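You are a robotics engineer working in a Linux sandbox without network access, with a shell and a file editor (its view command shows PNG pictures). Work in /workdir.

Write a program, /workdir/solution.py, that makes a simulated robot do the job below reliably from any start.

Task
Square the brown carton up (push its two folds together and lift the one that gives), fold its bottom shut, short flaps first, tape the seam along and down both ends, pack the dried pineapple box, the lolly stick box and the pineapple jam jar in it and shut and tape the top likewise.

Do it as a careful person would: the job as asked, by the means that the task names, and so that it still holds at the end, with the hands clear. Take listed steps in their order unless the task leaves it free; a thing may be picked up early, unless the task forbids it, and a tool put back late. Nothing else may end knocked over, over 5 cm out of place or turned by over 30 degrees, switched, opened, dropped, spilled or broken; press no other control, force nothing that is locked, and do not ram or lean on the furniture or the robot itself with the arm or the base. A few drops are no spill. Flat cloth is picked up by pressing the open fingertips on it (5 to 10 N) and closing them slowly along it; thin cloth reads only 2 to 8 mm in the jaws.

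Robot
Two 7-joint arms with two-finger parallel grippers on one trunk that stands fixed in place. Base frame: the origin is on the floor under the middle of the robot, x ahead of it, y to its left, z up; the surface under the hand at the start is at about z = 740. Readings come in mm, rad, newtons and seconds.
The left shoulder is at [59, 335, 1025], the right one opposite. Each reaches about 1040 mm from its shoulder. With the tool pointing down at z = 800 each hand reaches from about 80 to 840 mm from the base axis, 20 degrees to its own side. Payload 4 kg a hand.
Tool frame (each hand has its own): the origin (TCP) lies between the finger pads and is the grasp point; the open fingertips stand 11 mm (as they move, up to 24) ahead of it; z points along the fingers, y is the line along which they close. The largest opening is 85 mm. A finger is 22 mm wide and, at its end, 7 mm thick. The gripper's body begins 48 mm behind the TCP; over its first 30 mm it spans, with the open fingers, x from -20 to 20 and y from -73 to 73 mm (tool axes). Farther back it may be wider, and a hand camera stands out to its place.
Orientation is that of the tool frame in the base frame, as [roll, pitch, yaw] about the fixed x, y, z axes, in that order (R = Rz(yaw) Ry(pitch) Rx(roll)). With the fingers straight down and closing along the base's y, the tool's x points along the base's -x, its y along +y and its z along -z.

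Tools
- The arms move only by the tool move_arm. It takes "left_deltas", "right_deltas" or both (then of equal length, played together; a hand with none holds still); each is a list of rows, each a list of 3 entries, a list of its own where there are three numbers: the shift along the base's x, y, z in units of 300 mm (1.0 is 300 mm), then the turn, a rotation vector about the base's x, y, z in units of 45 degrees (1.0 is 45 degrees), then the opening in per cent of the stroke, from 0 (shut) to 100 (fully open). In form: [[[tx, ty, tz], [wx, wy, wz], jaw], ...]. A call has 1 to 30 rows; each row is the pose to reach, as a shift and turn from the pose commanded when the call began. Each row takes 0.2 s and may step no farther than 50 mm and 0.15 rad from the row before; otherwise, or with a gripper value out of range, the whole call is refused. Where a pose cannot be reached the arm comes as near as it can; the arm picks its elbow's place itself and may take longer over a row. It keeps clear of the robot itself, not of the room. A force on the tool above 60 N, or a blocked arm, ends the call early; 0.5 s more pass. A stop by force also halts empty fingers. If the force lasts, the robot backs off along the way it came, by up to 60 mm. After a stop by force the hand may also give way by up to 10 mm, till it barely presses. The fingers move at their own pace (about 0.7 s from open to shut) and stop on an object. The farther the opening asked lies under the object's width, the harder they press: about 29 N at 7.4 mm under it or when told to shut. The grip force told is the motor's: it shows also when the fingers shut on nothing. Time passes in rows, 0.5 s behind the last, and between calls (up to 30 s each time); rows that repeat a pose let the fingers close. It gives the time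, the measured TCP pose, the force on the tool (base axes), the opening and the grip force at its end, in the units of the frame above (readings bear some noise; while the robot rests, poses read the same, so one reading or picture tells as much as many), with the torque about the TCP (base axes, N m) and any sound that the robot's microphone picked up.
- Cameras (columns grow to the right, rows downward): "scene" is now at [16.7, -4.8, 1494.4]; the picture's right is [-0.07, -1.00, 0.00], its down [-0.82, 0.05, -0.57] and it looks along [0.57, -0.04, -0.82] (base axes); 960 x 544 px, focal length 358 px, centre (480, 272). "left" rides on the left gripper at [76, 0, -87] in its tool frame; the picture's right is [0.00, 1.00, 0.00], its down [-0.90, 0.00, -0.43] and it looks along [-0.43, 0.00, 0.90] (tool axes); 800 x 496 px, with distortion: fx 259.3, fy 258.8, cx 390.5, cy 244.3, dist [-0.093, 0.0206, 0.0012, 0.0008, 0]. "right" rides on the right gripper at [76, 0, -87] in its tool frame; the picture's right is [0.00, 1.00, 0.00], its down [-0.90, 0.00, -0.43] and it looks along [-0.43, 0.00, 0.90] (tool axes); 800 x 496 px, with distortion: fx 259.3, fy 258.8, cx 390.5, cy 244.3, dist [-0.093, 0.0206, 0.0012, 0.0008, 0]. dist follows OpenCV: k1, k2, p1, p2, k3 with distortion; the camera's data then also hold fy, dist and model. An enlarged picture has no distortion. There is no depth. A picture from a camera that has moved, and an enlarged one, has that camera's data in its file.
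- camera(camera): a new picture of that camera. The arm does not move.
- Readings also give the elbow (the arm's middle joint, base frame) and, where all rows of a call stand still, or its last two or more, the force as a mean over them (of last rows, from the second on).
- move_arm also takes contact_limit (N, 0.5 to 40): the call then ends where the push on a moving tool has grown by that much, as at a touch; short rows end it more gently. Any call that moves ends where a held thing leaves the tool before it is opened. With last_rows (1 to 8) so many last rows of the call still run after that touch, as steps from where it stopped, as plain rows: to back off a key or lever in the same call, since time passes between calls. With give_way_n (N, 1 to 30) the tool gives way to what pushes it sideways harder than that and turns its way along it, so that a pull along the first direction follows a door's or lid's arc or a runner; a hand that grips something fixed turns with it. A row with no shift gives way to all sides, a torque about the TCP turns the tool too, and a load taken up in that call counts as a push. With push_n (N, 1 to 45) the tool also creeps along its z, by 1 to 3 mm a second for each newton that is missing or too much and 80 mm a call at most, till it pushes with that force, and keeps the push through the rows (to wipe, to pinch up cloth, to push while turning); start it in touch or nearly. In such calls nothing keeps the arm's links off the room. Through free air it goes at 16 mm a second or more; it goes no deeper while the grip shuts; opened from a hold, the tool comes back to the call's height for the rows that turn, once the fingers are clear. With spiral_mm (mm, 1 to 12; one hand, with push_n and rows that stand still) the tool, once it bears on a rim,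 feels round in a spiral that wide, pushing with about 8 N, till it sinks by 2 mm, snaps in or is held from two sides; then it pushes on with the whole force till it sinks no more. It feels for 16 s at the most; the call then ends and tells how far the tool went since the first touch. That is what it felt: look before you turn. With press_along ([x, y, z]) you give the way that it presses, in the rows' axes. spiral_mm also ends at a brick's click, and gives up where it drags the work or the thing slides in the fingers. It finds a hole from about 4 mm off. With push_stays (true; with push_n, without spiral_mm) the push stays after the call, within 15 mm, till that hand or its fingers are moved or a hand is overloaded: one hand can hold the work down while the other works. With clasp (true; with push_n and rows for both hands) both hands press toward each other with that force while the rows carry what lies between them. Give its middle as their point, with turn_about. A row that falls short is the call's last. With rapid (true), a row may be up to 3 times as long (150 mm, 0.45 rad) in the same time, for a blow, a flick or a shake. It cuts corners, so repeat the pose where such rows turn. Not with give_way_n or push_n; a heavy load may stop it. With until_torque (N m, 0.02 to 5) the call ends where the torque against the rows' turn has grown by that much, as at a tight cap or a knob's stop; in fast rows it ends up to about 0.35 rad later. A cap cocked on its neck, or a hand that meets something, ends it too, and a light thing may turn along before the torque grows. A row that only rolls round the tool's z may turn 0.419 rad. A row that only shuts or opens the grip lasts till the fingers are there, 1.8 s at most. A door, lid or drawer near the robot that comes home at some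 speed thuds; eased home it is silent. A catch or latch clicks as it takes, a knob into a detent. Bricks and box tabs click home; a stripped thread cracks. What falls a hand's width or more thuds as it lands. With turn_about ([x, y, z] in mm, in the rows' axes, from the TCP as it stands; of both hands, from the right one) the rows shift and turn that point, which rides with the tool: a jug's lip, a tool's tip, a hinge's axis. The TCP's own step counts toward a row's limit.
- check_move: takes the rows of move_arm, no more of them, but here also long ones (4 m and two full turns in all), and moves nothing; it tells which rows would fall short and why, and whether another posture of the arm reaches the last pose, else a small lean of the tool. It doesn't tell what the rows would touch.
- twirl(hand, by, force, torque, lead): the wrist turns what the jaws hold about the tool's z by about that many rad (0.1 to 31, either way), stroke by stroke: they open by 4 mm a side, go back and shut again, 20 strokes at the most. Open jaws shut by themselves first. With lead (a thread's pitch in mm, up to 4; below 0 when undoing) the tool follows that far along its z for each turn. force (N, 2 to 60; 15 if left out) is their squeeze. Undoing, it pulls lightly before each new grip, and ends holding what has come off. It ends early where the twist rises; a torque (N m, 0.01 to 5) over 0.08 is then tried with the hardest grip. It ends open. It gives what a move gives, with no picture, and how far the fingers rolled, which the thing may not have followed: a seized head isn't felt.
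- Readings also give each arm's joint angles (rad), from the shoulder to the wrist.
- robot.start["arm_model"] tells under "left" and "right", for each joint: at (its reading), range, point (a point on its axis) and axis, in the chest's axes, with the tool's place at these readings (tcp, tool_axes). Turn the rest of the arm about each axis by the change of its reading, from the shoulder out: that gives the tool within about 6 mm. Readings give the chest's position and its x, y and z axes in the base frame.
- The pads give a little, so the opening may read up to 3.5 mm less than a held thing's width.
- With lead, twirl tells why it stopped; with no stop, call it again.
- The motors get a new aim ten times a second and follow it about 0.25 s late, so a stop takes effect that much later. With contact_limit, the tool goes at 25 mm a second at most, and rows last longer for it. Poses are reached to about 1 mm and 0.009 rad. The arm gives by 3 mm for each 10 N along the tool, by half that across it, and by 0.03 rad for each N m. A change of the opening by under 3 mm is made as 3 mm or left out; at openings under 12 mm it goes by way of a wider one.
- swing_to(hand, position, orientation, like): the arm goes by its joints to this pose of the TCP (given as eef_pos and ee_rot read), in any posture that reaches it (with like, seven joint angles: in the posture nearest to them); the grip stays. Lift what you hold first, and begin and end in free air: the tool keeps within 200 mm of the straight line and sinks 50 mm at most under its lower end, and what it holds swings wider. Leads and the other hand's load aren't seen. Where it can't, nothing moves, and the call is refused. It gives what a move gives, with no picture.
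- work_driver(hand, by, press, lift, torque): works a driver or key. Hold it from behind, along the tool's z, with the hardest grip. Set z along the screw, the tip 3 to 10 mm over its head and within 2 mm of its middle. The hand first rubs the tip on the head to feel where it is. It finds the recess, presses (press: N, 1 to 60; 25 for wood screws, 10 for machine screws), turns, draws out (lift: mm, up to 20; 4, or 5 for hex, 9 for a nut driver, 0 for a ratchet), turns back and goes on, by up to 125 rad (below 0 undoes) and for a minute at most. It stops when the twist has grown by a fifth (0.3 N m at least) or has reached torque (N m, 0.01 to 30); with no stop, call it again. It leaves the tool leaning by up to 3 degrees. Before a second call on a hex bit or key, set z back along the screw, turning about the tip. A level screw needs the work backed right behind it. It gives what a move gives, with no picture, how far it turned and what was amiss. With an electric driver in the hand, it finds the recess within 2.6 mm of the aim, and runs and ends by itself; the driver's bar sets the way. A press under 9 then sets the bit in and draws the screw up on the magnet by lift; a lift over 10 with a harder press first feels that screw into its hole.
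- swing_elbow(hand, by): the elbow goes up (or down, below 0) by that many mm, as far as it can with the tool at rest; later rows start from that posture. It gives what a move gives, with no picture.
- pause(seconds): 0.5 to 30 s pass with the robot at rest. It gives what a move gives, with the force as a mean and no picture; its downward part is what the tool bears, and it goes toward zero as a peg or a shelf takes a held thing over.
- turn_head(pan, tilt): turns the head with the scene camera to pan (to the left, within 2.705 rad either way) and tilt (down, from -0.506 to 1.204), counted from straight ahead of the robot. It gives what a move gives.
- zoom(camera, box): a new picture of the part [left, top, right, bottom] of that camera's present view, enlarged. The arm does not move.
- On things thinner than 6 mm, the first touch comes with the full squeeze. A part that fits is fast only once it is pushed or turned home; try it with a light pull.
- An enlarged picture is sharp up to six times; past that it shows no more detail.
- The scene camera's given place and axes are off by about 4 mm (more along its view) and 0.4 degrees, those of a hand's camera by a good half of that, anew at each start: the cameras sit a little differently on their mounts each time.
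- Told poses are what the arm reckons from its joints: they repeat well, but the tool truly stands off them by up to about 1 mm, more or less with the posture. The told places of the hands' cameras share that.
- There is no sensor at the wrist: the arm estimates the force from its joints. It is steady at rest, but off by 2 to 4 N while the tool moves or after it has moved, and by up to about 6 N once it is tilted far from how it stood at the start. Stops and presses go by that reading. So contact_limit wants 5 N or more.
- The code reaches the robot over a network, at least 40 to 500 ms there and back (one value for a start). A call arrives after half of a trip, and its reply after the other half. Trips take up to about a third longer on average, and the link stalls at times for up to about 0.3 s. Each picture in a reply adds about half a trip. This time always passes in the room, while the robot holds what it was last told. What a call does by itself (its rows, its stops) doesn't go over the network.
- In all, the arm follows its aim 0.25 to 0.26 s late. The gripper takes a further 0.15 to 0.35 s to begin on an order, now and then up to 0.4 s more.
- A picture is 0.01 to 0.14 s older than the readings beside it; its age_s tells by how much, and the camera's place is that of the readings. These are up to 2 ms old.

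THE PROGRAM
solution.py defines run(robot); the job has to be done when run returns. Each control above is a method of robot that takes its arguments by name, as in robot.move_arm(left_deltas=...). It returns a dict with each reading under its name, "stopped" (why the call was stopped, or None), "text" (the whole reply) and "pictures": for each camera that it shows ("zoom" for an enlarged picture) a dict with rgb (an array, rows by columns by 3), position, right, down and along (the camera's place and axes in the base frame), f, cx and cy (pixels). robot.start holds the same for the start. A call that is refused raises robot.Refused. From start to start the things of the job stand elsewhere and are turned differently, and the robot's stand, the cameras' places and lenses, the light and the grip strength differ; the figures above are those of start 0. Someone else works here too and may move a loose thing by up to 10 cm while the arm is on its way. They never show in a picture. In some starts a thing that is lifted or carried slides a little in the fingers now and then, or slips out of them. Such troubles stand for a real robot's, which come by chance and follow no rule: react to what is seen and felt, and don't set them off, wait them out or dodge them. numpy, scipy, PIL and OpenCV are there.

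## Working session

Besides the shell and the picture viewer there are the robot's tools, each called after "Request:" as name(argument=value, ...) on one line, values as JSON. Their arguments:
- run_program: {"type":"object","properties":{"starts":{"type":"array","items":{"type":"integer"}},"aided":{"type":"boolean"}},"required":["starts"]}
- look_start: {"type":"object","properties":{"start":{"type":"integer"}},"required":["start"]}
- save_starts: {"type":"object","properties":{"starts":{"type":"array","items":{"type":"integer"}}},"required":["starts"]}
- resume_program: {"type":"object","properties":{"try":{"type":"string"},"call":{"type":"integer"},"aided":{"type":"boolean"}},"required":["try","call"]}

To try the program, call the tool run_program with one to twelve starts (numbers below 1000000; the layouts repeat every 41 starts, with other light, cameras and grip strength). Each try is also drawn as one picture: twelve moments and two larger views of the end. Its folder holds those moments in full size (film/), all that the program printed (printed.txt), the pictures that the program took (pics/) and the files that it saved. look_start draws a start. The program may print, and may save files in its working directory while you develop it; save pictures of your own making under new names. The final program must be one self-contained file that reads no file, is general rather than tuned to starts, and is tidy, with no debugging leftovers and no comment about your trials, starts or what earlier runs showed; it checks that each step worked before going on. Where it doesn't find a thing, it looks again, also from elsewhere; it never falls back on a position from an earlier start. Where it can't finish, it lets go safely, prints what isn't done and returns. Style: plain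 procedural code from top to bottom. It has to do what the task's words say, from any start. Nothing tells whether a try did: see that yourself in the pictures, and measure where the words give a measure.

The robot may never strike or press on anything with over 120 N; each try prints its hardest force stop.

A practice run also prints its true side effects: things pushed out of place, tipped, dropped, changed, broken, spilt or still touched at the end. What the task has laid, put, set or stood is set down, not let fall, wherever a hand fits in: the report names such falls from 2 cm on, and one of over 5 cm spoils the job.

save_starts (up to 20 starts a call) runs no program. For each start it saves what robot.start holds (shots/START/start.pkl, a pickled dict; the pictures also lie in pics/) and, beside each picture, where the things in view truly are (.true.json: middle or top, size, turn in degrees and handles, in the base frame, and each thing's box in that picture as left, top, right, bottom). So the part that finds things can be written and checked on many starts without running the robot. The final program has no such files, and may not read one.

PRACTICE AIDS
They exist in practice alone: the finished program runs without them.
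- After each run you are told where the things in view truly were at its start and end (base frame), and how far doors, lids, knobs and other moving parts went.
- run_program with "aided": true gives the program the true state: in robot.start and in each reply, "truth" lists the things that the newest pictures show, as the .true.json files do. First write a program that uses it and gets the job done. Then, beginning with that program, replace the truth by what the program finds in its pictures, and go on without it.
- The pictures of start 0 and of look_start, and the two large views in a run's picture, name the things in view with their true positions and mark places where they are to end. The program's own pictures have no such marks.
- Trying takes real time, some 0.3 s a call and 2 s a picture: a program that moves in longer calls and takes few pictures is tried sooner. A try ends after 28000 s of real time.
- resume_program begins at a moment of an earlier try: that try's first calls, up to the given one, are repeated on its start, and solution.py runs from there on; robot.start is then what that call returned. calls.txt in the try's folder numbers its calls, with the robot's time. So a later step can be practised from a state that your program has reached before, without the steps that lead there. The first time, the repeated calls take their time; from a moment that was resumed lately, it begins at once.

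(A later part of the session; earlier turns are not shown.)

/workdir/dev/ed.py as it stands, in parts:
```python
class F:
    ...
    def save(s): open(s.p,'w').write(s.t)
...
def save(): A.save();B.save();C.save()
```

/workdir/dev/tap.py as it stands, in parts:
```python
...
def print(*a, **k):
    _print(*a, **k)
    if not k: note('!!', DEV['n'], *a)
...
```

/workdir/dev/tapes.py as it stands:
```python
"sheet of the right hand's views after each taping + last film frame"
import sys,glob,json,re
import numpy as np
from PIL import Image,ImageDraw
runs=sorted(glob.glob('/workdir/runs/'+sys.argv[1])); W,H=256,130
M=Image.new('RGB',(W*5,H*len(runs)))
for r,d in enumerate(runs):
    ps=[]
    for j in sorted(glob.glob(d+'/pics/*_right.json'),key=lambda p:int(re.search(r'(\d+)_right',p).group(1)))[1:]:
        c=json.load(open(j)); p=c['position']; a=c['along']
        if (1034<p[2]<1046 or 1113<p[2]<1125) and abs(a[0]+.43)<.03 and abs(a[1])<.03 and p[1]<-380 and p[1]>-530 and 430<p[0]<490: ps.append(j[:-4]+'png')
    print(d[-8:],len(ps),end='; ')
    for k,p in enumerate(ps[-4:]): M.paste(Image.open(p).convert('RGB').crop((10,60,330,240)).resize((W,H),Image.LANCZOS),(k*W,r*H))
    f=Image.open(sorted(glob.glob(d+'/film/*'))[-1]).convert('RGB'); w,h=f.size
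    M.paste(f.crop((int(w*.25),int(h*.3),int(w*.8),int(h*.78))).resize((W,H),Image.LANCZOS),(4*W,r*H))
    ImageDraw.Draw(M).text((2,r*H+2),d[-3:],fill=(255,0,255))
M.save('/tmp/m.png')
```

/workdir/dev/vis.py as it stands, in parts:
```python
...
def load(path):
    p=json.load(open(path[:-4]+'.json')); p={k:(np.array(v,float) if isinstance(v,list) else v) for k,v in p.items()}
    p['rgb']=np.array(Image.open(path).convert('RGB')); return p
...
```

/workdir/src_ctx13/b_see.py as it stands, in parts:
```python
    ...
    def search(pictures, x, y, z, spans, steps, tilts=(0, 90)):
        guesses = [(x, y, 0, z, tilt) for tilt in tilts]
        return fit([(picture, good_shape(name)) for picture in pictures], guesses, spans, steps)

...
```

Request:
run_program(starts=[619,622,625,628,631,634,637,640,643,646,649,652])

```text
start 619: the program ran to its end; ended at 1107 s after 460 calls; force stops 0; side effects: none; picture: runs/085_start619/film.png
truly, at the start (base frame, mm): brown carton middle [452.0, -191.0, 742.0], turned -102.0 degrees; dried pineapple box middle [533.0, 184.0, 764.0], turned 69.0 degrees; brown carton inside top [411.0, -182.0, 823.0], turned -102.0 degrees; lolly stick box middle [613.0, 153.0, 759.0], turned 69.0 degrees; pineapple jam jar middle [459.0, 213.0, 774.0], turned 69.0 degrees; brown carton back top flap middle [505.0, -366.0, 751.0], turned to 0.0 degrees (shut 90.0, open 0.0); teal goods tray middle [538.0, 182.0, 745.0], turned 69.0 degrees; brown carton back wall middle [418.0, -347.0, 751.0], turned to 178.0 degrees (shut 90.0, open 0.0); brown carton front top flap middle [539.0, -210.0, 742.0], turned to 0.0 degrees (shut 90.0, open 0.0); brown carton left top flap middle [542.0, -180.0, 748.0],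 turned to 0.0 degrees (shut 90.0, open 0.0); brown carton left wall middle [459.0, -162.0, 748.0], turned to 2.0 degrees (shut 90.0, open 0.0); brown carton back bottom flap middle [331.0, -328.0, 751.0], turned to 0.0 degrees (shut 90.0, open 0.0); carton leaflet middle [816.0, -288.0, 873.0], turned -82.0 degrees; red tape gun middle [493.0, -582.0, 769.0], turned -6.0 degrees; brown carton front bottom flap middle [365.0, -172.0, 742.0], turned to 0.0 degrees (shut 90.0, open 0.0); brown carton left bottom flap middle [376.0, -143.0, 748.0], turned to 0.0 degrees (shut 90.0, open 0.0)
truly, at the end (base frame, mm): brown carton middle [512.0, -199.0, 790.0], turned -90.0 degrees; dried pineapple box middle [427.0, -239.0, 767.0], turned -90.0 degrees; lolly stick box middle [429.0, -242.0, 802.0], turned -90.0 degrees; pineapple jam jar middle [429.0, -142.0, 773.0], turned 1.0 degrees; brown carton right top flap middle [429.0, -273.0, 834.0], turned to 90.0 degrees (shut 90.0, open 0.0); brown carton right wall middle [431.0, -314.0, 790.0], turned to 88.0 degrees (shut 90.0, open 0.0); brown carton back top flap middle [389.0, -205.0, 838.0], turned to 90.3 degrees (shut 90.0, open 0.0); brown carton front top flap middle [472.0, -199.0, 838.0], turned to 90.3 degrees (shut 90.0, open 0.0); red tape gun middle [492.0, -580.0, 769.0], turned -6.0 degrees; brown carton back wall middle [349.0, -205.0, 790.0], turned to 92.0 degrees (shut 90.0, open 0.0); brown carton left top flap middle [431.0, -131.0, 834.0], turned to 90.0 degrees (shut 90.0, open 0.0)
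truly, parts that move: brown carton back top flap turns from 90 (shut) to 0 (open) degrees: 0 at the start, -1.2 to 90.3 on the way, 90.3 at the end; brown carton back wall turns from 90 (shut) to 0 (open) degrees: 178 at the start, 49.3 to 178 on the way, 92 at the end; brown carton front top flap turns from 90 (shut) to 0 (open) degrees: 0 at the start, -1.2 to 90.4 on the way, 90.3 at the end; brown carton left top flap turns from 90 (shut) to 0 (open) degrees: 0 at the start, 0 to 94.4 on the way, 90 at the end; brown carton left wall turns from 90 (shut) to 0 (open) degrees: 2 at the start, 2 to 130.7 on the way, 88 at the end; brown carton back bottom flap turns from 90 (shut) to 0 (open) degrees: 0 at the start, 0 to 90.3 on the way, 90 at the end; brown carton front bottom flap turns from 90 (shut) to 0 (open) degrees: 0 at the start, 0 to 90.4 on the way, 90 at the end; brown carton left bottom flap turns from 90 (shut) to 0 (open) degrees: 0 at the start, 0 to 95 on the way, 89.7 at the end
While trying to pack the pineapple jam jar: stopped in row 8 (left hand): the held thing left the tool
The carton is packed and taped.

start 622: the program ran to its end; ended at 1065 s after 451 calls; force stops 0; side effects: none; picture: runs/085_start622/film.png
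truly, at the start (base frame, mm): brown carton middle [420.0, -42.0, 742.0], turned -104.0 degrees; dried pineapple box middle [496.0, 259.0, 764.0], turned -125.0 degrees; brown carton inside top [379.0, -31.0, 823.0], turned -104.0 degrees; lolly stick box middle [426.0, 308.0, 759.0], turned -125.0 degrees; pineapple jam jar middle [562.0, 214.0, 774.0], turned -125.0 degrees; brown carton left top flap middle [510.0, -34.0, 748.0], turned to 0.0 degrees (shut 90.0, open 0.0); brown carton front top flap middle [506.0, -64.0, 742.0], turned to 0.0 degrees (shut 90.0, open 0.0); brown carton left wall middle [427.0, -13.0, 748.0], turned to 2.0 degrees (shut 90.0, open 0.0); brown carton back top flap middle [466.0, -219.0, 751.0], turned to 0.0 degrees (shut 90.0, open 0.0); carton leaflet middle [763.0, -142.0, 873.0], turned -96.0 degrees; brown carton back wall middle [380.0, -197.0, 751.0], turned to 178.0 degrees (shut 90.0, open 0.0); brown carton left bottom flap middle [345.0, 9.0, 748.0], turned to 0.0 degrees (shut 90.0, open 0.0); brown carton front bottom flap middle [334.0, -20.0, 742.0], turned to 0.0 degrees (shut 90.0, open 0.0); brown carton back bottom flap middle [294.0, -174.0, 751.0], turned to 0.0 degrees (shut 90.0, open 0.0); teal goods tray middle [492.0, 262.0, 745.0], turned -125.0 degrees; red tape gun middle [436.0, -408.0, 769.0], turned 5.0 degrees
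truly, at the end (base frame, mm): brown carton middle [512.0, -170.0, 790.0], turned -90.0 degrees; lolly stick box middle [429.0, -209.0, 802.0], turned 90.0 degrees; pineapple jam jar middle [430.0, -101.0, 777.0], turned 46.0 degrees; brown carton right top flap middle [430.0, -242.0, 834.0], turned to 90.0 degrees (shut 90.0, open 0.0); red tape gun middle [436.0, -402.0, 769.0], turned 5.0 degrees; brown carton right wall middle [430.0, -282.0, 790.0], turned to 89.3 degrees (shut 90.0, open 0.0); brown carton front top flap middle [472.0, -170.0, 838.0], turned to 90.3 degrees (shut 90.0, open 0.0); brown carton back top flap middle [389.0, -171.0, 838.0], turned to 90.3 degrees (shut 90.0, open 0.0); teal goods tray middle [492.0, 262.0, 745.0], turned -125.0 degrees; brown carton back wall middle [349.0, -171.0, 790.0], turned to 90.7 degrees (shut 90.0, open 0.0); brown carton left top flap middle [431.0, -99.0, 834.0], turned to 90.0 degrees (shut 90.0, open 0.0)
truly, parts that move: brown carton left top flap turns from 90 (shut) to 0 (open) degrees: 0 at the start, 0 to 93.1 on the way, 90 at the end; brown carton front top flap turns from 90 (shut) to 0 (open) degrees: 0 at the start, -1.8 to 90.4 on the way, 90.3 at the end; brown carton left wall turns from 90 (shut) to 0 (open) degrees: 2 at the start, 2 to 130.5 on the way, 89.3 at the end; brown carton back top flap turns from 90 (shut) to 0 (open) degrees: 0 at the start, -1.9 to 90.3 on the way, 90.3 at the end; brown carton back wall turns from 90 (shut) to 0 (open) degrees: 178 at the start, 49.5 to 178 on the way, 90.7 at the end; brown carton left bottom flap turns from 90 (shut) to 0 (open) degrees: 0 at the start, 0 to 93.7 on the way, 89.7 at the end; brown carton front bottom flap turns from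 90 (shut) to 0 (open) degrees: 0 at the start, 0 to 90.4 on the way, 90 at the end; brown carton back bottom flap turns from 90 (shut) to 0 (open) degrees: 0 at the start, 0 to 90.3 on the way, 90 at the end
The carton is packed and taped.

start 625: the program ran to its end; ended at 1062 s after 448 calls; force stops 0; side effects: none; picture: runs/085_start625/film.png
truly, at the start (base frame, mm): brown carton middle [450.0, -170.0, 742.0], turned -69.0 degrees; dried pineapple box middle [418.0, 131.0, 764.0], turned -46.0 degrees; brown carton inside top [410.0, -185.0, 823.0], turned -69.0 degrees; lolly stick box middle [357.0, 72.0, 759.0], turned -46.0 degrees; pineapple jam jar middle [475.0, 187.0, 774.0], turned -46.0 degrees; brown carton back wall middle [507.0, -319.0, 751.0], turned to 178.0 degrees (shut 90.0, open 0.0); brown carton back bottom flap middle [424.0, -351.0, 751.0], turned to 0.0 degrees (shut 90.0, open 0.0); teal goods tray middle [414.0, 128.0, 745.0], turned -46.0 degrees; brown carton back top flap middle [590.0, -288.0, 751.0], turned to -0.1 degrees (shut 90.0, open 0.0); brown carton left wall middle [439.0, -142.0, 748.0], turned to 2.0 degrees (shut 90.0, open 0.0); brown carton front bottom flap middle [367.0, -202.0, 742.0], turned to -0.0 degrees (shut 90.0, open 0.0); brown carton left bottom flap middle [360.0, -173.0, 748.0], turned to 0.0 degrees (shut 90.0, open 0.0); brown carton front top flap middle [533.0, -138.0, 742.0], turned to -0.0 degrees (shut 90.0, open 0.0); brown carton left top flap middle [518.0, -112.0, 748.0], turned to 0.0 degrees (shut 90.0, open 0.0); carton leaflet middle [759.0, -313.0, 873.0], turned -89.0 degrees
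truly, at the end (base frame, mm): brown carton middle [511.0, -214.0, 790.0], turned -90.0 degrees; lolly stick box middle [426.0, -255.0, 802.0], turned 92.0 degrees; pineapple jam jar middle [424.0, -146.0, 777.0], turned 138.0 degrees; brown carton right top flap middle [427.0, -287.0, 834.0], turned to 90.0 degrees (shut 90.0, open 0.0); brown carton right wall middle [428.0, -328.0, 790.0], turned to 87.7 degrees (shut 90.0, open 0.0); brown carton back top flap middle [388.0, -219.0, 838.0], turned to 90.3 degrees (shut 90.0, open 0.0); brown carton front top flap middle [470.0, -213.0, 838.0], turned to 90.3 degrees (shut 90.0, open 0.0); red tape gun middle [405.0, -587.0, 769.0], turned 11.0 degrees; brown carton back wall middle [347.0, -219.0, 790.0], turned to 92.3 degrees (shut 90.0, open 0.0); brown carton left top flap middle [431.0, -145.0, 834.0], turned to 90.0 degrees (shut 90.0, open 0.0); carton leaflet middle [759.0, -313.0, 873.0], turned -89.0 degrees
truly, parts that move: brown carton back wall turns from 90 (shut) to 0 (open) degrees: 178 at the start, 49.3 to 178 on the way, 92.3 at the end; brown carton back bottom flap turns from 90 (shut) to 0 (open) degrees: 0 at the start, 0 to 90.3 on the way, 90 at the end; brown carton back top flap turns from 90 (shut) to 0 (open) degrees: -0.1 at the start, -1.8 to 90.3 on the way, 90.3 at the end; brown carton left wall turns from 90 (shut) to 0 (open) degrees: 2 at the start, 2 to 130.7 on the way, 87.7 at the end; brown carton front bottom flap turns from 90 (shut) to 0 (open) degrees: -0 at the start, -0 to 90.4 on the way, 90 at the end; brown carton left bottom flap turns from 90 (shut) to 0 (open) degrees: 0 at the start, 0 to 95 on the way, 89.7 at the end; brown carton front top flap turns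 from 90 (shut) to 0 (open) degrees: -0 at the start, -2.1 to 90.4 on the way, 90.3 at the end; brown carton left top flap turns from 90 (shut) to 0 (open) degrees: 0 at the start, 0 to 94.3 on the way, 90 at the end
The carton is packed and taped.

start 628: the program ran to its end; ended at 1116 s after 440 calls; force stops 0; side effects: none; picture: runs/085_start628/film.png
truly, at the start (base frame, mm): brown carton middle [401.0, -220.0, 742.0], turned -90.0 degrees; dried pineapple box middle [412.0, 42.0, 764.0], turned -109.0 degrees; brown carton inside top [358.0, -220.0, 823.0], turned -90.0 degrees; lolly stick box middle [331.0, 69.0, 759.0], turned -109.0 degrees; pineapple jam jar middle [488.0, 16.0, 774.0], turned -109.0 degrees; teal goods tray middle [407.0, 43.0, 745.0], turned -109.0 degrees; brown carton back top flap middle [489.0, -380.0, 751.0], turned to 0.0 degrees (shut 90.0, open 0.0); brown carton back wall middle [401.0, -380.0, 751.0], turned to 178.0 degrees (shut 90.0, open 0.0); red tape gun middle [410.0, -640.0, 769.0], turned 10.0 degrees; brown carton left wall middle [401.0, -190.0, 748.0], turned to 2.0 degrees (shut 90.0, open 0.0); brown carton left bottom flap middle [316.0, -190.0, 748.0], turned to 0.0 degrees (shut 90.0, open 0.0); brown carton back bottom flap middle [312.0, -380.0, 751.0], turned to 0.0 degrees (shut 90.0, open 0.0); brown carton left top flap middle [486.0, -190.0, 748.0], turned to 0.0 degrees (shut 90.0, open 0.0); brown carton front bottom flap middle [312.0, -220.0, 742.0], turned to 0.0 degrees (shut 90.0, open 0.0); carton leaflet middle [760.0, -300.0, 873.0], turned -90.0 degrees; brown carton front top flap middle [489.0, -220.0, 742.0], turned to 0.0 degrees (shut 90.0, open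 0.0)
truly, at the end (base frame, mm): brown carton middle [511.0, -254.0, 790.0], turned -90.0 degrees; lolly stick box middle [427.0, -292.0, 802.0], turned 90.0 degrees; pineapple jam jar middle [426.0, -191.0, 777.0], turned 73.0 degrees; brown carton right top flap middle [428.0, -328.0, 834.0], turned to 90.0 degrees (shut 90.0, open 0.0); brown carton right wall middle [429.0, -368.0, 790.0], turned to 88.3 degrees (shut 90.0, open 0.0); brown carton front top flap middle [471.0, -254.0, 838.0], turned to 90.3 degrees (shut 90.0, open 0.0); brown carton back top flap middle [388.0, -259.0, 838.0], turned to 90.3 degrees (shut 90.0, open 0.0); brown carton left top flap middle [431.0, -185.0, 834.0], turned to 90.0 degrees (shut 90.0, open 0.0); brown carton back wall middle [348.0, -259.0, 790.0], turned to 91.7 degrees (shut 90.0, open 0.0); red tape gun middle [409.0, -640.0, 769.0], turned 11.0 degrees; brown carton left wall middle [430.0, -145.0, 790.0], turned to 88.3 degrees (shut 90.0, open 0.0); carton leaflet middle [760.0, -300.0, 873.0], turned -90.0 degrees
truly, parts that move: brown carton back top flap turns from 90 (shut) to 0 (open) degrees: 0 at the start, -1.3 to 90.3 on the way, 90.3 at the end; brown carton back wall turns from 90 (shut) to 0 (open) degrees: 178 at the start, 49.2 to 178 on the way, 91.7 at the end; brown carton left wall turns from 90 (shut) to 0 (open) degrees: 2 at the start, 2 to 130.8 on the way, 88.3 at the end; brown carton left bottom flap turns from 90 (shut) to 0 (open) degrees: 0 at the start, 0 to 94.1 on the way, 89.7 at the end; brown carton back bottom flap turns from 90 (shut) to 0 (open) degrees: 0 at the start, 0 to 90.3 on the way, 90 at the end; brown carton left top flap turns from 90 (shut) to 0 (open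) degrees: 0 at the start, 0 to 93.4 on the way, 90 at the end; brown carton front bottom flap turns from 90 (shut) to 0 (open) degrees: 0 at the start, 0 to 90.4 on the way, 90 at the end; brown carton front top flap turns from 90 (shut) to 0 (open) degrees: 0 at the start, -1.4 to 90.4 on the way, 90.3 at the end
The carton is packed and taped.

start 631: the program ran to its end; ended at 1248 s after 434 calls; force stops 0; side effects: none; picture: runs/085_start631/film.png
truly, at the start (base frame, mm): brown carton middle [460.0, -205.0, 742.0], turned -87.0 degrees; dried pineapple box middle [520.0, 133.0, 764.0], turned -48.0 degrees; brown carton inside top [418.0, -208.0, 823.0], turned -87.0 degrees; lolly stick box middle [458.0, 76.0, 759.0], turned -48.0 degrees; pineapple jam jar middle [580.0, 187.0, 774.0], turned -48.0 degrees; teal goods tray middle [517.0, 130.0, 745.0], turned -48.0 degrees; brown carton left wall middle [459.0, -175.0, 748.0], turned to 2.0 degrees (shut 90.0, open 0.0); brown carton left top flap middle [544.0, -170.0, 748.0], turned to 0.0 degrees (shut 90.0, open 0.0); brown carton back wall middle [470.0, -365.0, 751.0], turned to 178.0 degrees (shut 90.0, open 0.0); brown carton front top flap middle [549.0, -200.0, 742.0], turned to 0.0 degrees (shut 90.0, open 0.0); brown carton back top flap middle [558.0, -360.0, 751.0], turned to 0.0 degrees (shut 90.0, open 0.0); brown carton left bottom flap middle [374.0, -180.0, 748.0], turned to 0.0 degrees (shut 90.0, open 0.0); brown carton front bottom flap middle [372.0, -210.0, 742.0], turned to 0.0 degrees (shut 90.0, open 0.0); brown carton back bottom flap middle [381.0, -370.0, 751.0], turned to 0.0 degrees (shut 90.0, open 0.0); carton leaflet middle [816.0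, -245.0, 873.0], turned -92.0 degrees; red tape gun middle [498.0, -574.0, 769.0], turned 20.0 degrees
truly, at the end (base frame, mm): brown carton middle [511.0, -216.0, 790.0], turned -90.0 degrees; lolly stick box middle [428.0, -258.0, 802.0], turned 90.0 degrees; pineapple jam jar middle [428.0, -154.0, 777.0], turned 121.0 degrees; brown carton right top flap middle [428.0, -290.0, 834.0], turned to 90.0 degrees (shut 90.0, open 0.0); brown carton right wall middle [429.0, -330.0, 790.0], turned to 88.1 degrees (shut 90.0, open 0.0); brown carton back top flap middle [388.0, -221.0, 838.0], turned to 90.3 degrees (shut 90.0, open 0.0); brown carton front top flap middle [471.0, -216.0, 838.0], turned to 90.3 degrees (shut 90.0, open 0.0); red tape gun middle [495.0, -572.0, 769.0], turned 20.0 degrees; brown carton right bottom flap middle [428.0, -290.0, 745.0], turned to 89.7 degrees (shut 90.0, open 0.0); brown carton back wall middle [348.0, -221.0, 790.0], turned to 91.9 degrees (shut 90.0, open 0.0); brown carton left top flap middle [431.0, -147.0, 834.0], turned to 90.0 degrees (shut 90.0, open 0.0); brown carton back bottom flap middle [388.0, -221.0, 742.0], turned to 90.0 degrees (shut 90.0, open 0.0)
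truly, parts that move: brown carton left wall turns from 90 (shut) to 0 (open) degrees: 2 at the start, 2 to 129.5 on the way, 88.1 at the end; brown carton left top flap turns from 90 (shut) to 0 (open) degrees: 0 at the start, 0 to 93.5 on the way, 90 at the end; brown carton back wall turns from 90 (shut) to 0 (open) degrees: 178 at the start, 50.5 to 178 on the way, 91.9 at the end; brown carton front top flap turns from 90 (shut) to 0 (open) degrees: 0 at the start, -0.8 to 90.4 on the way, 90.3 at the end; brown carton back top flap turns from 90 (shut) to 0 (open) degrees: 0 at the start, -2 to 90.3 on the way, 90.3 at the end; brown carton left bottom flap turns from 90 (shut) to 0 (open) degrees: 0 at the start, 0 to 93 on the way, 89.7 at the end; brown carton front bottom flap turns from 90 (shut) to 0 (open) degrees: 0 at the start, 0 to 90.4 on the way, 90 at the end; brown carton back bottom flap turns from 90 (shut) to 0 (open) degrees: 0 at the start, 0 to 90.3 on the way, 90 at the end
The carton is packed and taped.

start 634: the program ran to its end; ended at 1199 s after 443 calls; force stops 0; side effects: none; picture: runs/085_start634/film.png
truly, at the start (base frame, mm): brown carton middle [406.0, -38.0, 742.0], turned -105.0 degrees; dried pineapple box middle [376.0, 261.0, 764.0], turned 9.0 degrees; brown carton inside top [366.0, -27.0, 823.0], turned -105.0 degrees; lolly stick box middle [389.0, 177.0, 759.0], turned 9.0 degrees; pineapple jam jar middle [364.0, 340.0, 774.0], turned 9.0 degrees; teal goods tray middle [377.0, 256.0, 745.0], turned 9.0 degrees; brown carton back top flap middle [450.0, -216.0, 751.0], turned to 0.0 degrees (shut 90.0, open 0.0); brown carton back wall middle [364.0, -192.0, 751.0], turned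 to 178.0 degrees (shut 90.0, open 0.0); brown carton front top flap middle [492.0, -61.0, 742.0], turned to 0.0 degrees (shut 90.0, open 0.0); brown carton left top flap middle [496.0, -31.0, 748.0], turned to 0.0 degrees (shut 90.0, open 0.0); brown carton left wall middle [414.0, -9.0, 748.0], turned to 2.0 degrees (shut 90.0, open 0.0); brown carton back bottom flap middle [279.0, -169.0, 751.0], turned to 0.0 degrees (shut 90.0, open 0.0); brown carton front bottom flap middle [321.0, -15.0, 742.0], turned to 0.0 degrees (shut 90.0, open 0.0); brown carton left bottom flap middle [332.0, 13.0, 748.0], turned to 0.0 degrees (shut 90.0, open 0.0); carton leaflet middle [760.0, -52.0, 873.0], turned -98.0 degrees; red tape gun middle [440.0, -447.0, 769.0], turned 17.0 degrees
truly, at the end (base frame, mm): brown carton middle [511.0, -200.0, 790.0], turned -90.0 degrees; lolly stick box middle [428.0, -238.0, 802.0], turned 90.0 degrees; pineapple jam jar middle [427.0, -133.0, 777.0], turned -152.0 degrees; brown carton right top flap middle [428.0, -273.0, 834.0], turned to 90.0 degrees (shut 90.0, open 0.0); red tape gun middle [438.0, -449.0, 769.0], turned 17.0 degrees; brown carton right wall middle [429.0, -314.0, 790.0], turned to 88.2 degrees (shut 90.0, open 0.0); brown carton back top flap middle [388.0, -205.0, 838.0], turned to 90.3 degrees (shut 90.0, open 0.0); brown carton front top flap middle [471.0, -200.0, 838.0], turned to 90.3 degrees (shut 90.0, open 0.0); brown carton right bottom flap middle [428.0, -273.0, 745.0], turned to 89.7 degrees (shut 90.0, open 0.0); brown carton back wall middle [348.0, -204.0, 790.0], turned to 91.8 degrees (shut 90.0, open 0.0); teal goods tray middle [377.0, 256.0, 745.0], turned 9.0 degrees; brown carton left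 top flap middle [431.0, -131.0, 834.0], turned to 90.0 degrees (shut 90.0, open 0.0)
truly, parts that move: brown carton back top flap turns from 90 (shut) to 0 (open) degrees: 0 at the start, -1.8 to 90.3 on the way, 90.3 at the end; brown carton back wall turns from 90 (shut) to 0 (open) degrees: 178 at the start, 50.2 to 178 on the way, 91.8 at the end; brown carton front top flap turns from 90 (shut) to 0 (open) degrees: 0 at the start, -0.9 to 90.4 on the way, 90.3 at the end; brown carton left top flap turns from 90 (shut) to 0 (open) degrees: 0 at the start, 0 to 94.5 on the way, 90 at the end; brown carton left wall turns from 90 (shut) to 0 (open) degrees: 2 at the start, 2 to 129.8 on the way, 88.2 at the end; brown carton back bottom flap turns from 90 (shut) to 0 (open) degrees: 0 at the start, 0 to 90.3 on the way, 90 at the end; brown carton front bottom flap turns from 90 (shut) to 0 (open) degrees: 0 at the start, 0 to 90.4 on the way, 90 at the end; brown carton left bottom flap turns from 90 (shut) to 0 (open) degrees: 0 at the start, 0 to 93.7 on the way, 89.7 at the end
The carton is packed and taped.

start 637: the program ran to its end; ended at 1068 s after 443 calls; force stops 0; side effects: none; picture: runs/085_start637/film.png
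truly, at the start (base frame, mm): brown carton middle [442.0, -102.0, 742.0], turned -88.0 degrees; dried pineapple box middle [487.0, 207.0, 764.0], turned -105.0 degrees; brown carton inside top [400.0, -103.0, 823.0], turned -88.0 degrees; lolly stick box middle [404.0, 228.0, 759.0], turned -105.0 degrees; pineapple jam jar middle [564.0, 186.0, 774.0], turned -105.0 degrees; teal goods tray middle [482.0, 208.0, 745.0], turned -105.0 degrees; brown carton back top flap middle [535.0, -259.0, 751.0], turned to 0.0 degrees (shut 90.0, open 0.0); brown carton back wall middle [446.0, -262.0, 751.0], turned to 178.0 degrees (shut 90.0, open 0.0); brown carton front top flap middle [530.0, -99.0, 742.0], turned to 0.0 degrees (shut 90.0, open 0.0); brown carton left top flap middle [526.0, -69.0, 748.0], turned to 0.0 degrees (shut 90.0, open 0.0); brown carton back bottom flap middle [357.0, -264.0, 751.0], turned to 0.0 degrees (shut 90.0, open 0.0); brown carton left wall middle [441.0, -72.0, 748.0], turned to 2.0 degrees (shut 90.0, open 0.0); carton leaflet middle [760.0, -277.0, 873.0], turned -77.0 degrees; brown carton front bottom flap middle [353.0, -104.0, 742.0], turned to 0.0 degrees (shut 90.0, open 0.0); brown carton left bottom flap middle [356.0, -74.0, 748.0], turned to 0.0 degrees (shut 90.0, open 0.0); red tape gun middle [440.0, -468.0, 769.0], turned 25.0 degrees
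truly, at the end (base frame, mm): brown carton middle [511.0, -201.0, 790.0], turned -90.0 degrees; lolly stick box middle [426.0, -242.0, 802.0], turned 90.0 degrees; pineapple jam jar middle [426.0, -137.0, 777.0], turned 65.0 degrees; brown carton right top flap middle [428.0, -274.0, 834.0], turned to 90.0 degrees (shut 90.0, open 0.0); red tape gun middle [438.0, -466.0, 769.0], turned 26.0 degrees; brown carton right wall middle [429.0, -315.0, 790.0], turned to 88.2 degrees (shut 90.0, open 0.0); brown carton back top flap middle [388.0, -205.0, 838.0], turned to 90.3 degrees (shut 90.0, open 0.0); brown carton front top flap middle [471.0, -201.0, 838.0], turned to 90.3 degrees (shut 90.0, open 0.0); brown carton back wall middle [348.0, -205.0, 790.0], turned to 91.8 degrees (shut 90.0, open 0.0); brown carton left top flap middle [431.0, -132.0, 834.0], turned to 90.0 degrees (shut 90.0, open 0.0); teal goods tray middle [482.0, 208.0, 745.0], turned -105.0 degrees
truly, parts that move: brown carton back top flap turns from 90 (shut) to 0 (open) degrees: 0 at the start, -1.5 to 90.3 on the way, 90.3 at the end; brown carton back wall turns from 90 (shut) to 0 (open) degrees: 178 at the start, 50.4 to 178 on the way, 91.8 at the end; brown carton front top flap turns from 90 (shut) to 0 (open) degrees: 0 at the start, -1.4 to 90.4 on the way, 90.3 at the end; brown carton left top flap turns from 90 (shut) to 0 (open) degrees: 0 at the start, 0 to 93.9 on the way, 90 at the end; brown carton back bottom flap turns from 90 (shut) to 0 (open) degrees: 0 at the start, 0 to 90.3 on the way, 90 at the end; brown carton left wall turns from 90 (shut) to 0 (open) degrees: 2 at the start, 2 to 129.6 on the way, 88.2 at the end; brown carton front bottom flap turns from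 90 (shut) to 0 (open) degrees: 0 at the start, 0 to 90.4 on the way, 90 at the end; brown carton left bottom flap turns from 90 (shut) to 0 (open) degrees: 0 at the start, 0 to 94 on the way, 89.7 at the end
The carton is packed and taped.

start 640: the program ran to its end; ended at 1085 s after 449 calls; force stops 0; side effects: none; picture: runs/085_start640/film.png
truly, at the start (base frame, mm): brown carton middle [415.0, -173.0, 742.0], turned -120.0 degrees; dried pineapple box middle [519.0, 184.0, 764.0], turned -144.0 degrees; brown carton inside top [378.0, -152.0, 823.0], turned -120.0 degrees; lolly stick box middle [469.0, 253.0, 759.0], turned -144.0 degrees; pineapple jam jar middle [566.0, 119.0, 774.0], turned -144.0 degrees; brown carton back top flap middle [413.0, -356.0, 751.0], turned to 0.0 degrees (shut 90.0, open 0.0); brown carton front top flap middle [492.0, -217.0, 742.0], turned to 0.0 degrees (shut 90.0, open 0.0); brown carton left top flap middle [504.0, -188.0, 748.0], turned to 0.0 degrees (shut 90.0, open 0.0); teal goods tray middle [516.0, 188.0, 745.0], turned -144.0 degrees; brown carton back wall middle [336.0, -312.0, 751.0], turned to 178.0 degrees (shut 90.0, open 0.0); brown carton left wall middle [430.0, -146.0, 748.0], turned to 2.0 degrees (shut 90.0, open 0.0); brown carton back bottom flap middle [259.0, -268.0, 751.0], turned to 0.0 degrees (shut 90.0, open 0.0); brown carton left bottom flap middle [356.0, -104.0, 748.0], turned to 0.0 degrees (shut 90.0, open 0.0); brown carton front bottom flap middle [338.0, -129.0, 742.0], turned to 0.0 degrees (shut 90.0, open 0.0); carton leaflet middle [769.0, -257.0, 873.0], turned -94.0 degrees; red tape gun middle [425.0, -560.0, 769.0], turned -16.0 degrees
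truly, at the end (base frame, mm): brown carton middle [511.0, -198.0, 790.0], turned -90.0 degrees; lolly stick box middle [427.0, -237.0, 802.0], turned -89.0 degrees; pineapple jam jar middle [427.0, -136.0, 777.0], turned 28.0 degrees; brown carton right top flap middle [428.0, -272.0, 834.0], turned to 90.0 degrees (shut 90.0, open 0.0); brown carton right wall middle [429.0, -313.0, 790.0], turned to 87.7 degrees (shut 90.0, open 0.0); red tape gun middle [428.0, -560.0, 769.0], turned -15.0 degrees; brown carton back top flap middle [388.0, -204.0, 838.0], turned to 90.3 degrees (shut 90.0, open 0.0); brown carton front top flap middle [471.0, -198.0, 838.0], turned to 90.3 degrees (shut 90.0, open 0.0); brown carton back wall middle [348.0, -204.0, 790.0], turned to 92.3 degrees (shut 90.0, open 0.0); brown carton left top flap middle [431.0, -130.0, 834.0], turned to 90.0 degrees (shut 90.0, open 0.0); teal goods tray middle [516.0, 188.0, 745.0], turned -144.0 degrees
truly, parts that move: brown carton back top flap turns from 90 (shut) to 0 (open) degrees: 0 at the start, -1.4 to 90.3 on the way, 90.3 at the end; brown carton front top flap turns from 90 (shut) to 0 (open) degrees: 0 at the start, -1.5 to 90.4 on the way, 90.3 at the end; brown carton left top flap turns from 90 (shut) to 0 (open) degrees: 0 at the start, 0 to 94.1 on the way, 90 at the end; brown carton back wall turns from 90 (shut) to 0 (open) degrees: 178 at the start, 49.5 to 178 on the way, 92.3 at the end; brown carton left wall turns from 90 (shut) to 0 (open) degrees: 2 at the start, 2 to 130.5 on the way, 87.7 at the end; brown carton back bottom flap turns from 90 (shut) to 0 (open) degrees: 0 at the start, 0 to 90.3 on the way, 90 at the end; brown carton left bottom flap turns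 from 90 (shut) to 0 (open) degrees: 0 at the start, 0 to 94.9 on the way, 89.7 at the end; brown carton front bottom flap turns from 90 (shut) to 0 (open) degrees: 0 at the start, 0 to 90.4 on the way, 90 at the end
The carton is packed and taped.

start 643: the program ran to its end; ended at 1133 s after 449 calls; force stops 0; side effects: none; picture: runs/085_start643/film.png
truly, at the start (base frame, mm): brown carton middle [418.0, -148.0, 742.0], turned -81.0 degrees; dried pineapple box middle [521.0, 210.0, 764.0], turned -86.0 degrees; brown carton inside top [376.0, -154.0, 823.0], turned -81.0 degrees; lolly stick box middle [436.0, 205.0, 759.0], turned -86.0 degrees; pineapple jam jar middle [600.0, 216.0, 774.0], turned -86.0 degrees; teal goods tray middle [516.0, 210.0, 745.0], turned -86.0 degrees; brown carton left wall middle [413.0, -118.0, 748.0], turned to 2.0 degrees (shut 90.0, open 0.0); brown carton left top flap middle [497.0, -105.0, 748.0], turned to 0.0 degrees (shut 90.0, open 0.0); brown carton left bottom flap middle [329.0, -131.0, 748.0], turned to 0.0 degrees (shut 90.0, open 0.0); brown carton front top flap middle [506.0, -134.0, 742.0], turned to 0.0 degrees (shut 90.0, open 0.0); brown carton front bottom flap middle [330.0, -161.0, 742.0], turned to 0.0 degrees (shut 90.0, open 0.0); brown carton back wall middle [442.0, -306.0, 751.0], turned to 178.0 degrees (shut 90.0, open 0.0); brown carton back top flap middle [530.0, -292.0, 751.0], turned to 0.0 degrees (shut 90.0, open 0.0); brown carton back bottom flap middle [355.0, -319.0, 751.0], turned to 0.0 degrees (shut 90.0, open 0.0); carton leaflet middle [762.0, -144.0, 873.0], turned -101.0 degrees
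truly, at the end (base frame, mm): brown carton middle [511.0, -198.0, 790.0], turned -91.0 degrees; lolly stick box middle [429.0, -239.0, 802.0], turned 91.0 degrees; pineapple jam jar middle [428.0, -132.0, 777.0], turned 81.0 degrees; brown carton right top flap middle [427.0, -271.0, 834.0], turned to 90.0 degrees (shut 90.0, open 0.0); brown carton right wall middle [428.0, -312.0, 790.0], turned to 87.6 degrees (shut 90.0, open 0.0); red tape gun middle [451.0, -573.0, 769.0], turned 32.0 degrees; brown carton back top flap middle [388.0, -203.0, 838.0], turned to 90.3 degrees (shut 90.0, open 0.0); brown carton front top flap middle [470.0, -197.0, 838.0], turned to 90.3 degrees (shut 90.0, open 0.0); brown carton back wall middle [347.0, -203.0, 790.0], turned to 92.4 degrees (shut 90.0, open 0.0); brown carton left top flap middle [431.0, -129.0, 834.0], turned to 90.0 degrees (shut 90.0, open 0.0); teal goods tray middle [516.0, 210.0, 745.0], turned -86.0 degrees
truly, parts that move: brown carton left wall turns from 90 (shut) to 0 (open) degrees: 2 at the start, 2 to 130.1 on the way, 87.6 at the end; brown carton left top flap turns from 90 (shut) to 0 (open) degrees: 0 at the start, 0 to 93.9 on the way, 90 at the end; brown carton left bottom flap turns from 90 (shut) to 0 (open) degrees: 0 at the start, 0 to 93.5 on the way, 89.7 at the end; brown carton front top flap turns from 90 (shut) to 0 (open) degrees: 0 at the start, -1.3 to 90.4 on the way, 90.3 at the end; brown carton front bottom flap turns from 90 (shut) to 0 (open) degrees: 0 at the start, 0 to 90.4 on the way, 90 at the end; brown carton back wall turns from 90 (shut) to 0 (open) degrees: 178 at the start, 49.9 to 178 on the way, 92.4 at the end; brown carton back top flap turns from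 90 (shut) to 0 (open) degrees: 0 at the start, -0.9 to 90.3 on the way, 90.3 at the end; brown carton back bottom flap turns from 90 (shut) to 0 (open) degrees: 0 at the start, 0 to 90.3 on the way, 90 at the end
The carton is packed and taped.

start 646: the program ran to its end; ended at 1034 s after 431 calls; force stops 0; side effects: none; picture: runs/085_start646/film.png
truly, at the start (base frame, mm): brown carton middle [509.0, -174.0, 742.0], turned -112.0 degrees; dried pineapple box middle [613.0, 119.0, 764.0], turned -158.0 degrees; brown carton inside top [470.0, -159.0, 823.0], turned -112.0 degrees; lolly stick box middle [581.0, 198.0, 759.0], turned -158.0 degrees; pineapple jam jar middle [642.0, 45.0, 774.0], turned -158.0 degrees; brown carton front bottom flap middle [426.0, -141.0, 742.0], turned to 0.0 degrees (shut 90.0, open 0.0); brown carton left bottom flap middle [441.0, -115.0, 748.0], turned to 0.0 degrees (shut 90.0, open 0.0); brown carton back bottom flap middle [367.0, -290.0, 751.0], turned to 0.0 degrees (shut 90.0, open 0.0); teal goods tray middle [611.0, 124.0, 745.0], turned -158.0 degrees; brown carton back wall middle [449.0, -323.0, 751.0], turned to 178.0 degrees (shut 90.0, open 0.0); brown carton left wall middle [520.0, -147.0, 748.0], turned to 2.0 degrees (shut 90.0, open 0.0); brown carton left top flap middle [599.0, -178.0, 748.0], turned to 0.0 degrees (shut 90.0, open 0.0); brown carton front top flap middle [591.0, -208.0, 742.0], turned to 0.0 degrees (shut 90.0, open 0.0); brown carton back top flap middle [531.0, -356.0, 751.0], turned to 0.0 degrees (shut 90.0, open 0.0)
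truly, at the end (base frame, mm): brown carton middle [511.0, -218.0, 790.0], turned -90.0 degrees; lolly stick box middle [425.0, -261.0, 802.0], turned -89.0 degrees; pineapple jam jar middle [424.0, -154.0, 777.0], turned 2.0 degrees; brown carton right top flap middle [427.0, -292.0, 834.0], turned to 90.0 degrees (shut 90.0, open 0.0); brown carton right wall middle [429.0, -333.0, 790.0], turned to 87.8 degrees (shut 90.0, open 0.0); brown carton back top flap middle [388.0, -224.0, 838.0], turned to 90.3 degrees (shut 90.0, open 0.0); brown carton front top flap middle [470.0, -218.0, 838.0], turned to 90.3 degrees (shut 90.0, open 0.0); red tape gun middle [534.0, -530.0, 769.0], turned 2.0 degrees; brown carton back wall middle [347.0, -224.0, 790.0], turned to 92.2 degrees (shut 90.0, open 0.0); brown carton left top flap middle [431.0, -150.0, 834.0], turned to 90.0 degrees (shut 90.0, open 0.0)
truly, parts that move: brown carton front bottom flap turns from 90 (shut) to 0 (open) degrees: 0 at the start, -1.1 to 90.4 on the way, 90 at the end; brown carton left bottom flap turns from 90 (shut) to 0 (open) degrees: 0 at the start, 0 to 94.8 on the way, 89.7 at the end; brown carton back bottom flap turns from 90 (shut) to 0 (open) degrees: 0 at the start, -1.5 to 90.3 on the way, 90 at the end; brown carton back wall turns from 90 (shut) to 0 (open) degrees: 178 at the start, 49.3 to 178 on the way, 92.2 at the end; brown carton left wall turns from 90 (shut) to 0 (open) degrees: 2 at the start, 2 to 130.7 on the way, 87.8 at the end; brown carton left top flap turns from 90 (shut) to 0 (open) degrees: 0 at the start, 0 to 94.6 on the way, 90 at the end; brown carton front top flap turns from 90 (shut) to 0 (open) degrees: 0 at the start, -1.7 to 90.4 on the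 way, 90.3 at the end; brown carton back top flap turns from 90 (shut) to 0 (open) degrees: 0 at the start, -1.1 to 90.3 on the way, 90.3 at the end
The carton is packed and taped.

start 649: the program ran to its end; ended at 1050 s after 447 calls; force stops 0; side effects: none; picture: runs/085_start649/film.png
truly, at the start (base frame, mm): brown carton middle [469.0, -222.0, 742.0], turned -97.0 degrees; dried pineapple box middle [499.0, 65.0, 764.0], turned -152.0 degrees; brown carton inside top [427.0, -216.0, 823.0], turned -97.0 degrees; lolly stick box middle [460.0, 140.0, 759.0], turned -152.0 degrees; pineapple jam jar middle [536.0, -6.0, 774.0], turned -152.0 degrees; teal goods tray middle [496.0, 69.0, 745.0], turned -152.0 degrees; brown carton back wall middle [448.0, -380.0, 751.0], turned to 178.0 degrees (shut 90.0, open 0.0); brown carton back bottom flap middle [360.0, -369.0, 751.0], turned to 0.0 degrees (shut 90.0, open 0.0); brown carton back top flap middle [536.0, -392.0, 751.0], turned to 0.0 degrees (shut 90.0, open 0.0); brown carton front bottom flap middle [381.0, -210.0, 742.0], turned to 0.0 degrees (shut 90.0, open 0.0); brown carton left wall middle [473.0, -192.0, 748.0], turned to 2.0 degrees (shut 90.0, open 0.0); brown carton left bottom flap middle [389.0, -181.0, 748.0], turned to 0.0 degrees (shut 90.0, open 0.0); brown carton front top flap middle [557.0, -233.0, 742.0], turned to 0.0 degrees (shut 90.0, open 0.0); brown carton left top flap middle [557.0, -203.0, 748.0], turned to 0.0 degrees (shut 90.0, open 0.0); red tape gun middle [493.0, -583.0, 769.0], turned 18.0 degrees
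truly, at the end (base frame, mm): brown carton middle [512.0, -254.0, 790.0], turned -90.0 degrees; lolly stick box middle [429.0, -297.0, 802.0], turned -89.0 degrees; pineapple jam jar middle [428.0, -191.0, 777.0], turned 23.0 degrees; brown carton right top flap middle [429.0, -329.0, 834.0], turned to 90.0 degrees (shut 90.0, open 0.0); brown carton right wall middle [430.0, -369.0, 790.0], turned to 87.7 degrees (shut 90.0, open 0.0); brown carton back top flap middle [389.0, -261.0, 838.0], turned to 90.3 degrees (shut 90.0, open 0.0); brown carton front top flap middle [471.0, -254.0, 838.0], turned to 90.3 degrees (shut 90.0, open 0.0); red tape gun middle [493.0, -581.0, 769.0], turned 18.0 degrees; brown carton left top flap middle [431.0, -186.0, 834.0], turned to 90.0 degrees (shut 90.0, open 0.0); brown carton back wall middle [348.0, -261.0, 790.0], turned to 92.3 degrees (shut 90.0, open 0.0); brown carton left wall middle [430.0, -146.0, 790.0], turned to 87.7 degrees (shut 90.0, open 0.0); brown carton left bottom flap middle [431.0, -186.0, 745.0], turned to 89.7 degrees (shut 90.0, open 0.0)
truly, parts that move: brown carton back wall turns from 90 (shut) to 0 (open) degrees: 178 at the start, 50.4 to 178 on the way, 92.3 at the end; brown carton back bottom flap turns from 90 (shut) to 0 (open) degrees: 0 at the start, 0 to 90.3 on the way, 90 at the end; brown carton back top flap turns from 90 (shut) to 0 (open) degrees: 0 at the start, -0.6 to 90.3 on the way, 90.3 at the end; brown carton front bottom flap turns from 90 (shut) to 0 (open) degrees: 0 at the start, 0 to 90.4 on the way, 90 at the end; brown carton left wall turns from 90 (shut) to 0 (open) degrees: 2 at the start, 2 to 129.6 on the way, 87.7 at the end; brown carton left bottom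 flap turns from 90 (shut) to 0 (open) degrees: 0 at the start, 0 to 93.6 on the way, 89.7 at the end; brown carton front top flap turns from 90 (shut) to 0 (open) degrees: 0 at the start, -1.5 to 90.4 on the way, 90.3 at the end; brown carton left top flap turns from 90 (shut) to 0 (open) degrees: 0 at the start, 0 to 92.8 on the way, 90 at the end
The carton is packed and taped.

start 652: the program ran to its end; ended at 1206 s after 506 calls; force stops 0; side effects: none; picture: runs/085_start652/film.png
truly, at the start (base frame, mm): brown carton middle [475.0, -84.0, 742.0], turned -81.0 degrees; dried pineapple box middle [578.0, 201.0, 764.0], turned 113.0 degrees; brown carton inside top [434.0, -90.0, 823.0], turned -81.0 degrees; lolly stick box middle [656.0, 235.0, 759.0], turned 113.0 degrees; pineapple jam jar middle [505.0, 169.0, 774.0], turned 113.0 degrees; teal goods tray middle [583.0, 203.0, 745.0], turned 113.0 degrees; brown carton left wall middle [470.0, -54.0, 748.0], turned to 2.0 degrees (shut 90.0, open 0.0); brown carton left bottom flap middle [387.0, -67.0, 748.0], turned to 0.0 degrees (shut 90.0, open 0.0); brown carton front bottom flap middle [388.0, -98.0, 742.0], turned to 0.0 degrees (shut 90.0, open 0.0); brown carton back wall middle [501.0, -241.0, 751.0], turned to 178.0 degrees (shut 90.0, open 0.0); brown carton back bottom flap middle [413.0, -256.0, 751.0], turned to 0.0 degrees (shut 90.0, open 0.0); brown carton left top flap middle [554.0, -40.0, 748.0], turned to 0.0 degrees (shut 90.0, open 0.0); brown carton front top flap middle [563.0, -69.0, 742.0], turned to 0.0 degrees (shut 90.0, open 0.0); brown carton back top flap middle [589.0, -227.0, 751.0], turned to 0.0 degrees (shut 90.0, open 0.0);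 carton leaflet middle [814.0, -213.0, 873.0], turned -92.0 degrees
truly, at the end (base frame, mm): brown carton middle [511.0, -199.0, 790.0], turned -90.0 degrees; lolly stick box middle [429.0, -237.0, 802.0], turned -88.0 degrees; pineapple jam jar middle [425.0, -141.0, 777.0], turned -66.0 degrees; brown carton right top flap middle [428.0, -273.0, 834.0], turned to 90.0 degrees (shut 90.0, open 0.0); brown carton right wall middle [429.0, -314.0, 790.0], turned to 87.7 degrees (shut 90.0, open 0.0); red tape gun middle [470.0, -546.0, 769.0], turned -4.0 degrees; brown carton back top flap middle [388.0, -205.0, 838.0], turned to 90.3 degrees (shut 90.0, open 0.0); brown carton front top flap middle [470.0, -199.0, 838.0], turned to 90.3 degrees (shut 90.0, open 0.0); brown carton right bottom flap middle [428.0, -273.0, 745.0], turned to 89.7 degrees (shut 90.0, open 0.0); brown carton back wall middle [348.0, -205.0, 790.0], turned to 92.3 degrees (shut 90.0, open 0.0); brown carton left top flap middle [431.0, -131.0, 834.0], turned to 90.0 degrees (shut 90.0, open 0.0)
truly, parts that move: brown carton left wall turns from 90 (shut) to 0 (open) degrees: 2 at the start, 2 to 130.6 on the way, 87.7 at the end; brown carton left bottom flap turns from 90 (shut) to 0 (open) degrees: 0 at the start, 0 to 94.5 on the way, 89.7 at the end; brown carton front bottom flap turns from 90 (shut) to 0 (open) degrees: 0 at the start, 0 to 90.4 on the way, 90 at the end; brown carton back wall turns from 90 (shut) to 0 (open) degrees: 178 at the start, 49.4 to 178 on the way, 92.3 at the end; brown carton back bottom flap turns from 90 (shut) to 0 (open) degrees: 0 at the start, 0 to 90.3 on the way, 90 at the end; brown carton left top flap turns from 90 (shut) to 0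 (open) degrees: 0 at the start, 0 to 94.6 on the way, 90 at the end; brown carton front top flap turns from 90 (shut) to 0 (open) degrees: 0 at the start, -1.8 to 90.4 on the way, 90.3 at the end; brown carton back top flap turns from 90 (shut) to 0 (open) degrees: 0 at the start, -1.1 to 90.3 on the way, 90.3 at the end
While trying to tape the bottom to one end: stopped in row 20 (right hand): the held thing left the tool
The carton is packed and taped.
```

```bash
cd /workdir && python3 dev/tapes.py '08[35]_*' && cp /tmp/m.png /tmp/tapes.png && python3 - <<'E'
import glob,json,re
from PIL import Image,ImageDraw
runs=sorted(glob.glob('/workdir/runs/08[35]_*')); W,H=250,170
M=Image.new('RGB',(W*7,H*2*3)); 
for r,d in enumerate(runs):
    ps=[]
    for j in sorted(glob.glob(d+'/pics/*_right.json'),key=lambda p:int(re.search(r'(\d+)_right',p).group(1)))[1:]:
        c=json.load(open(j)); p=c['position']
        if 1180<p[2]<1200 and 490<p[0]<530 and -360<p[1]<-170: ps.append(j[:-4]+'png')
    print(d[-3:],len(ps),end='; ')
    for k,p in enumerate(ps[:2]+ps[-1:]):
        x,y=(r%7)*W,(r//7*3+k)*H
        M.paste(Image.open(p).convert('RGB').crop((240,60,520,250)).resize((W,H),Image.LANCZOS),(x,y)); ImageDraw.Draw(M).text((x+2,y+2),d[-3:],fill=(255,0,255))
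M.save('/tmp/goods.png')
E
echo; grep -h -i "hardest\|fell\|fall\|drop" runs/08[35]_*/printed.txt | head; cat runs/08[35]_*/printed.txt | sort | uniq -c
```

```text
start600 4; start619 4; start622 4; start625 4; start628 4; start631 4; start634 4; start637 4; start640 4; start643 4; start646 4; start649 4; start652 4; 600 3; 619 4; 622 3; 625 3; 628 3; 631 3; 634 3; 637 3; 640 3; 643 3; 646 3; 649 3; 652 3; 
     13 The carton is packed and taped.
      1 While trying to pack the pineapple jam jar: stopped in row 8 (left hand): the held thing left the tool
      1 While trying to tape the bottom to one end: stopped in row 12 (right hand): the held thing left the tool
      1 While trying to tape the bottom to one end: stopped in row 20 (right hand): the held thing left the tool
```

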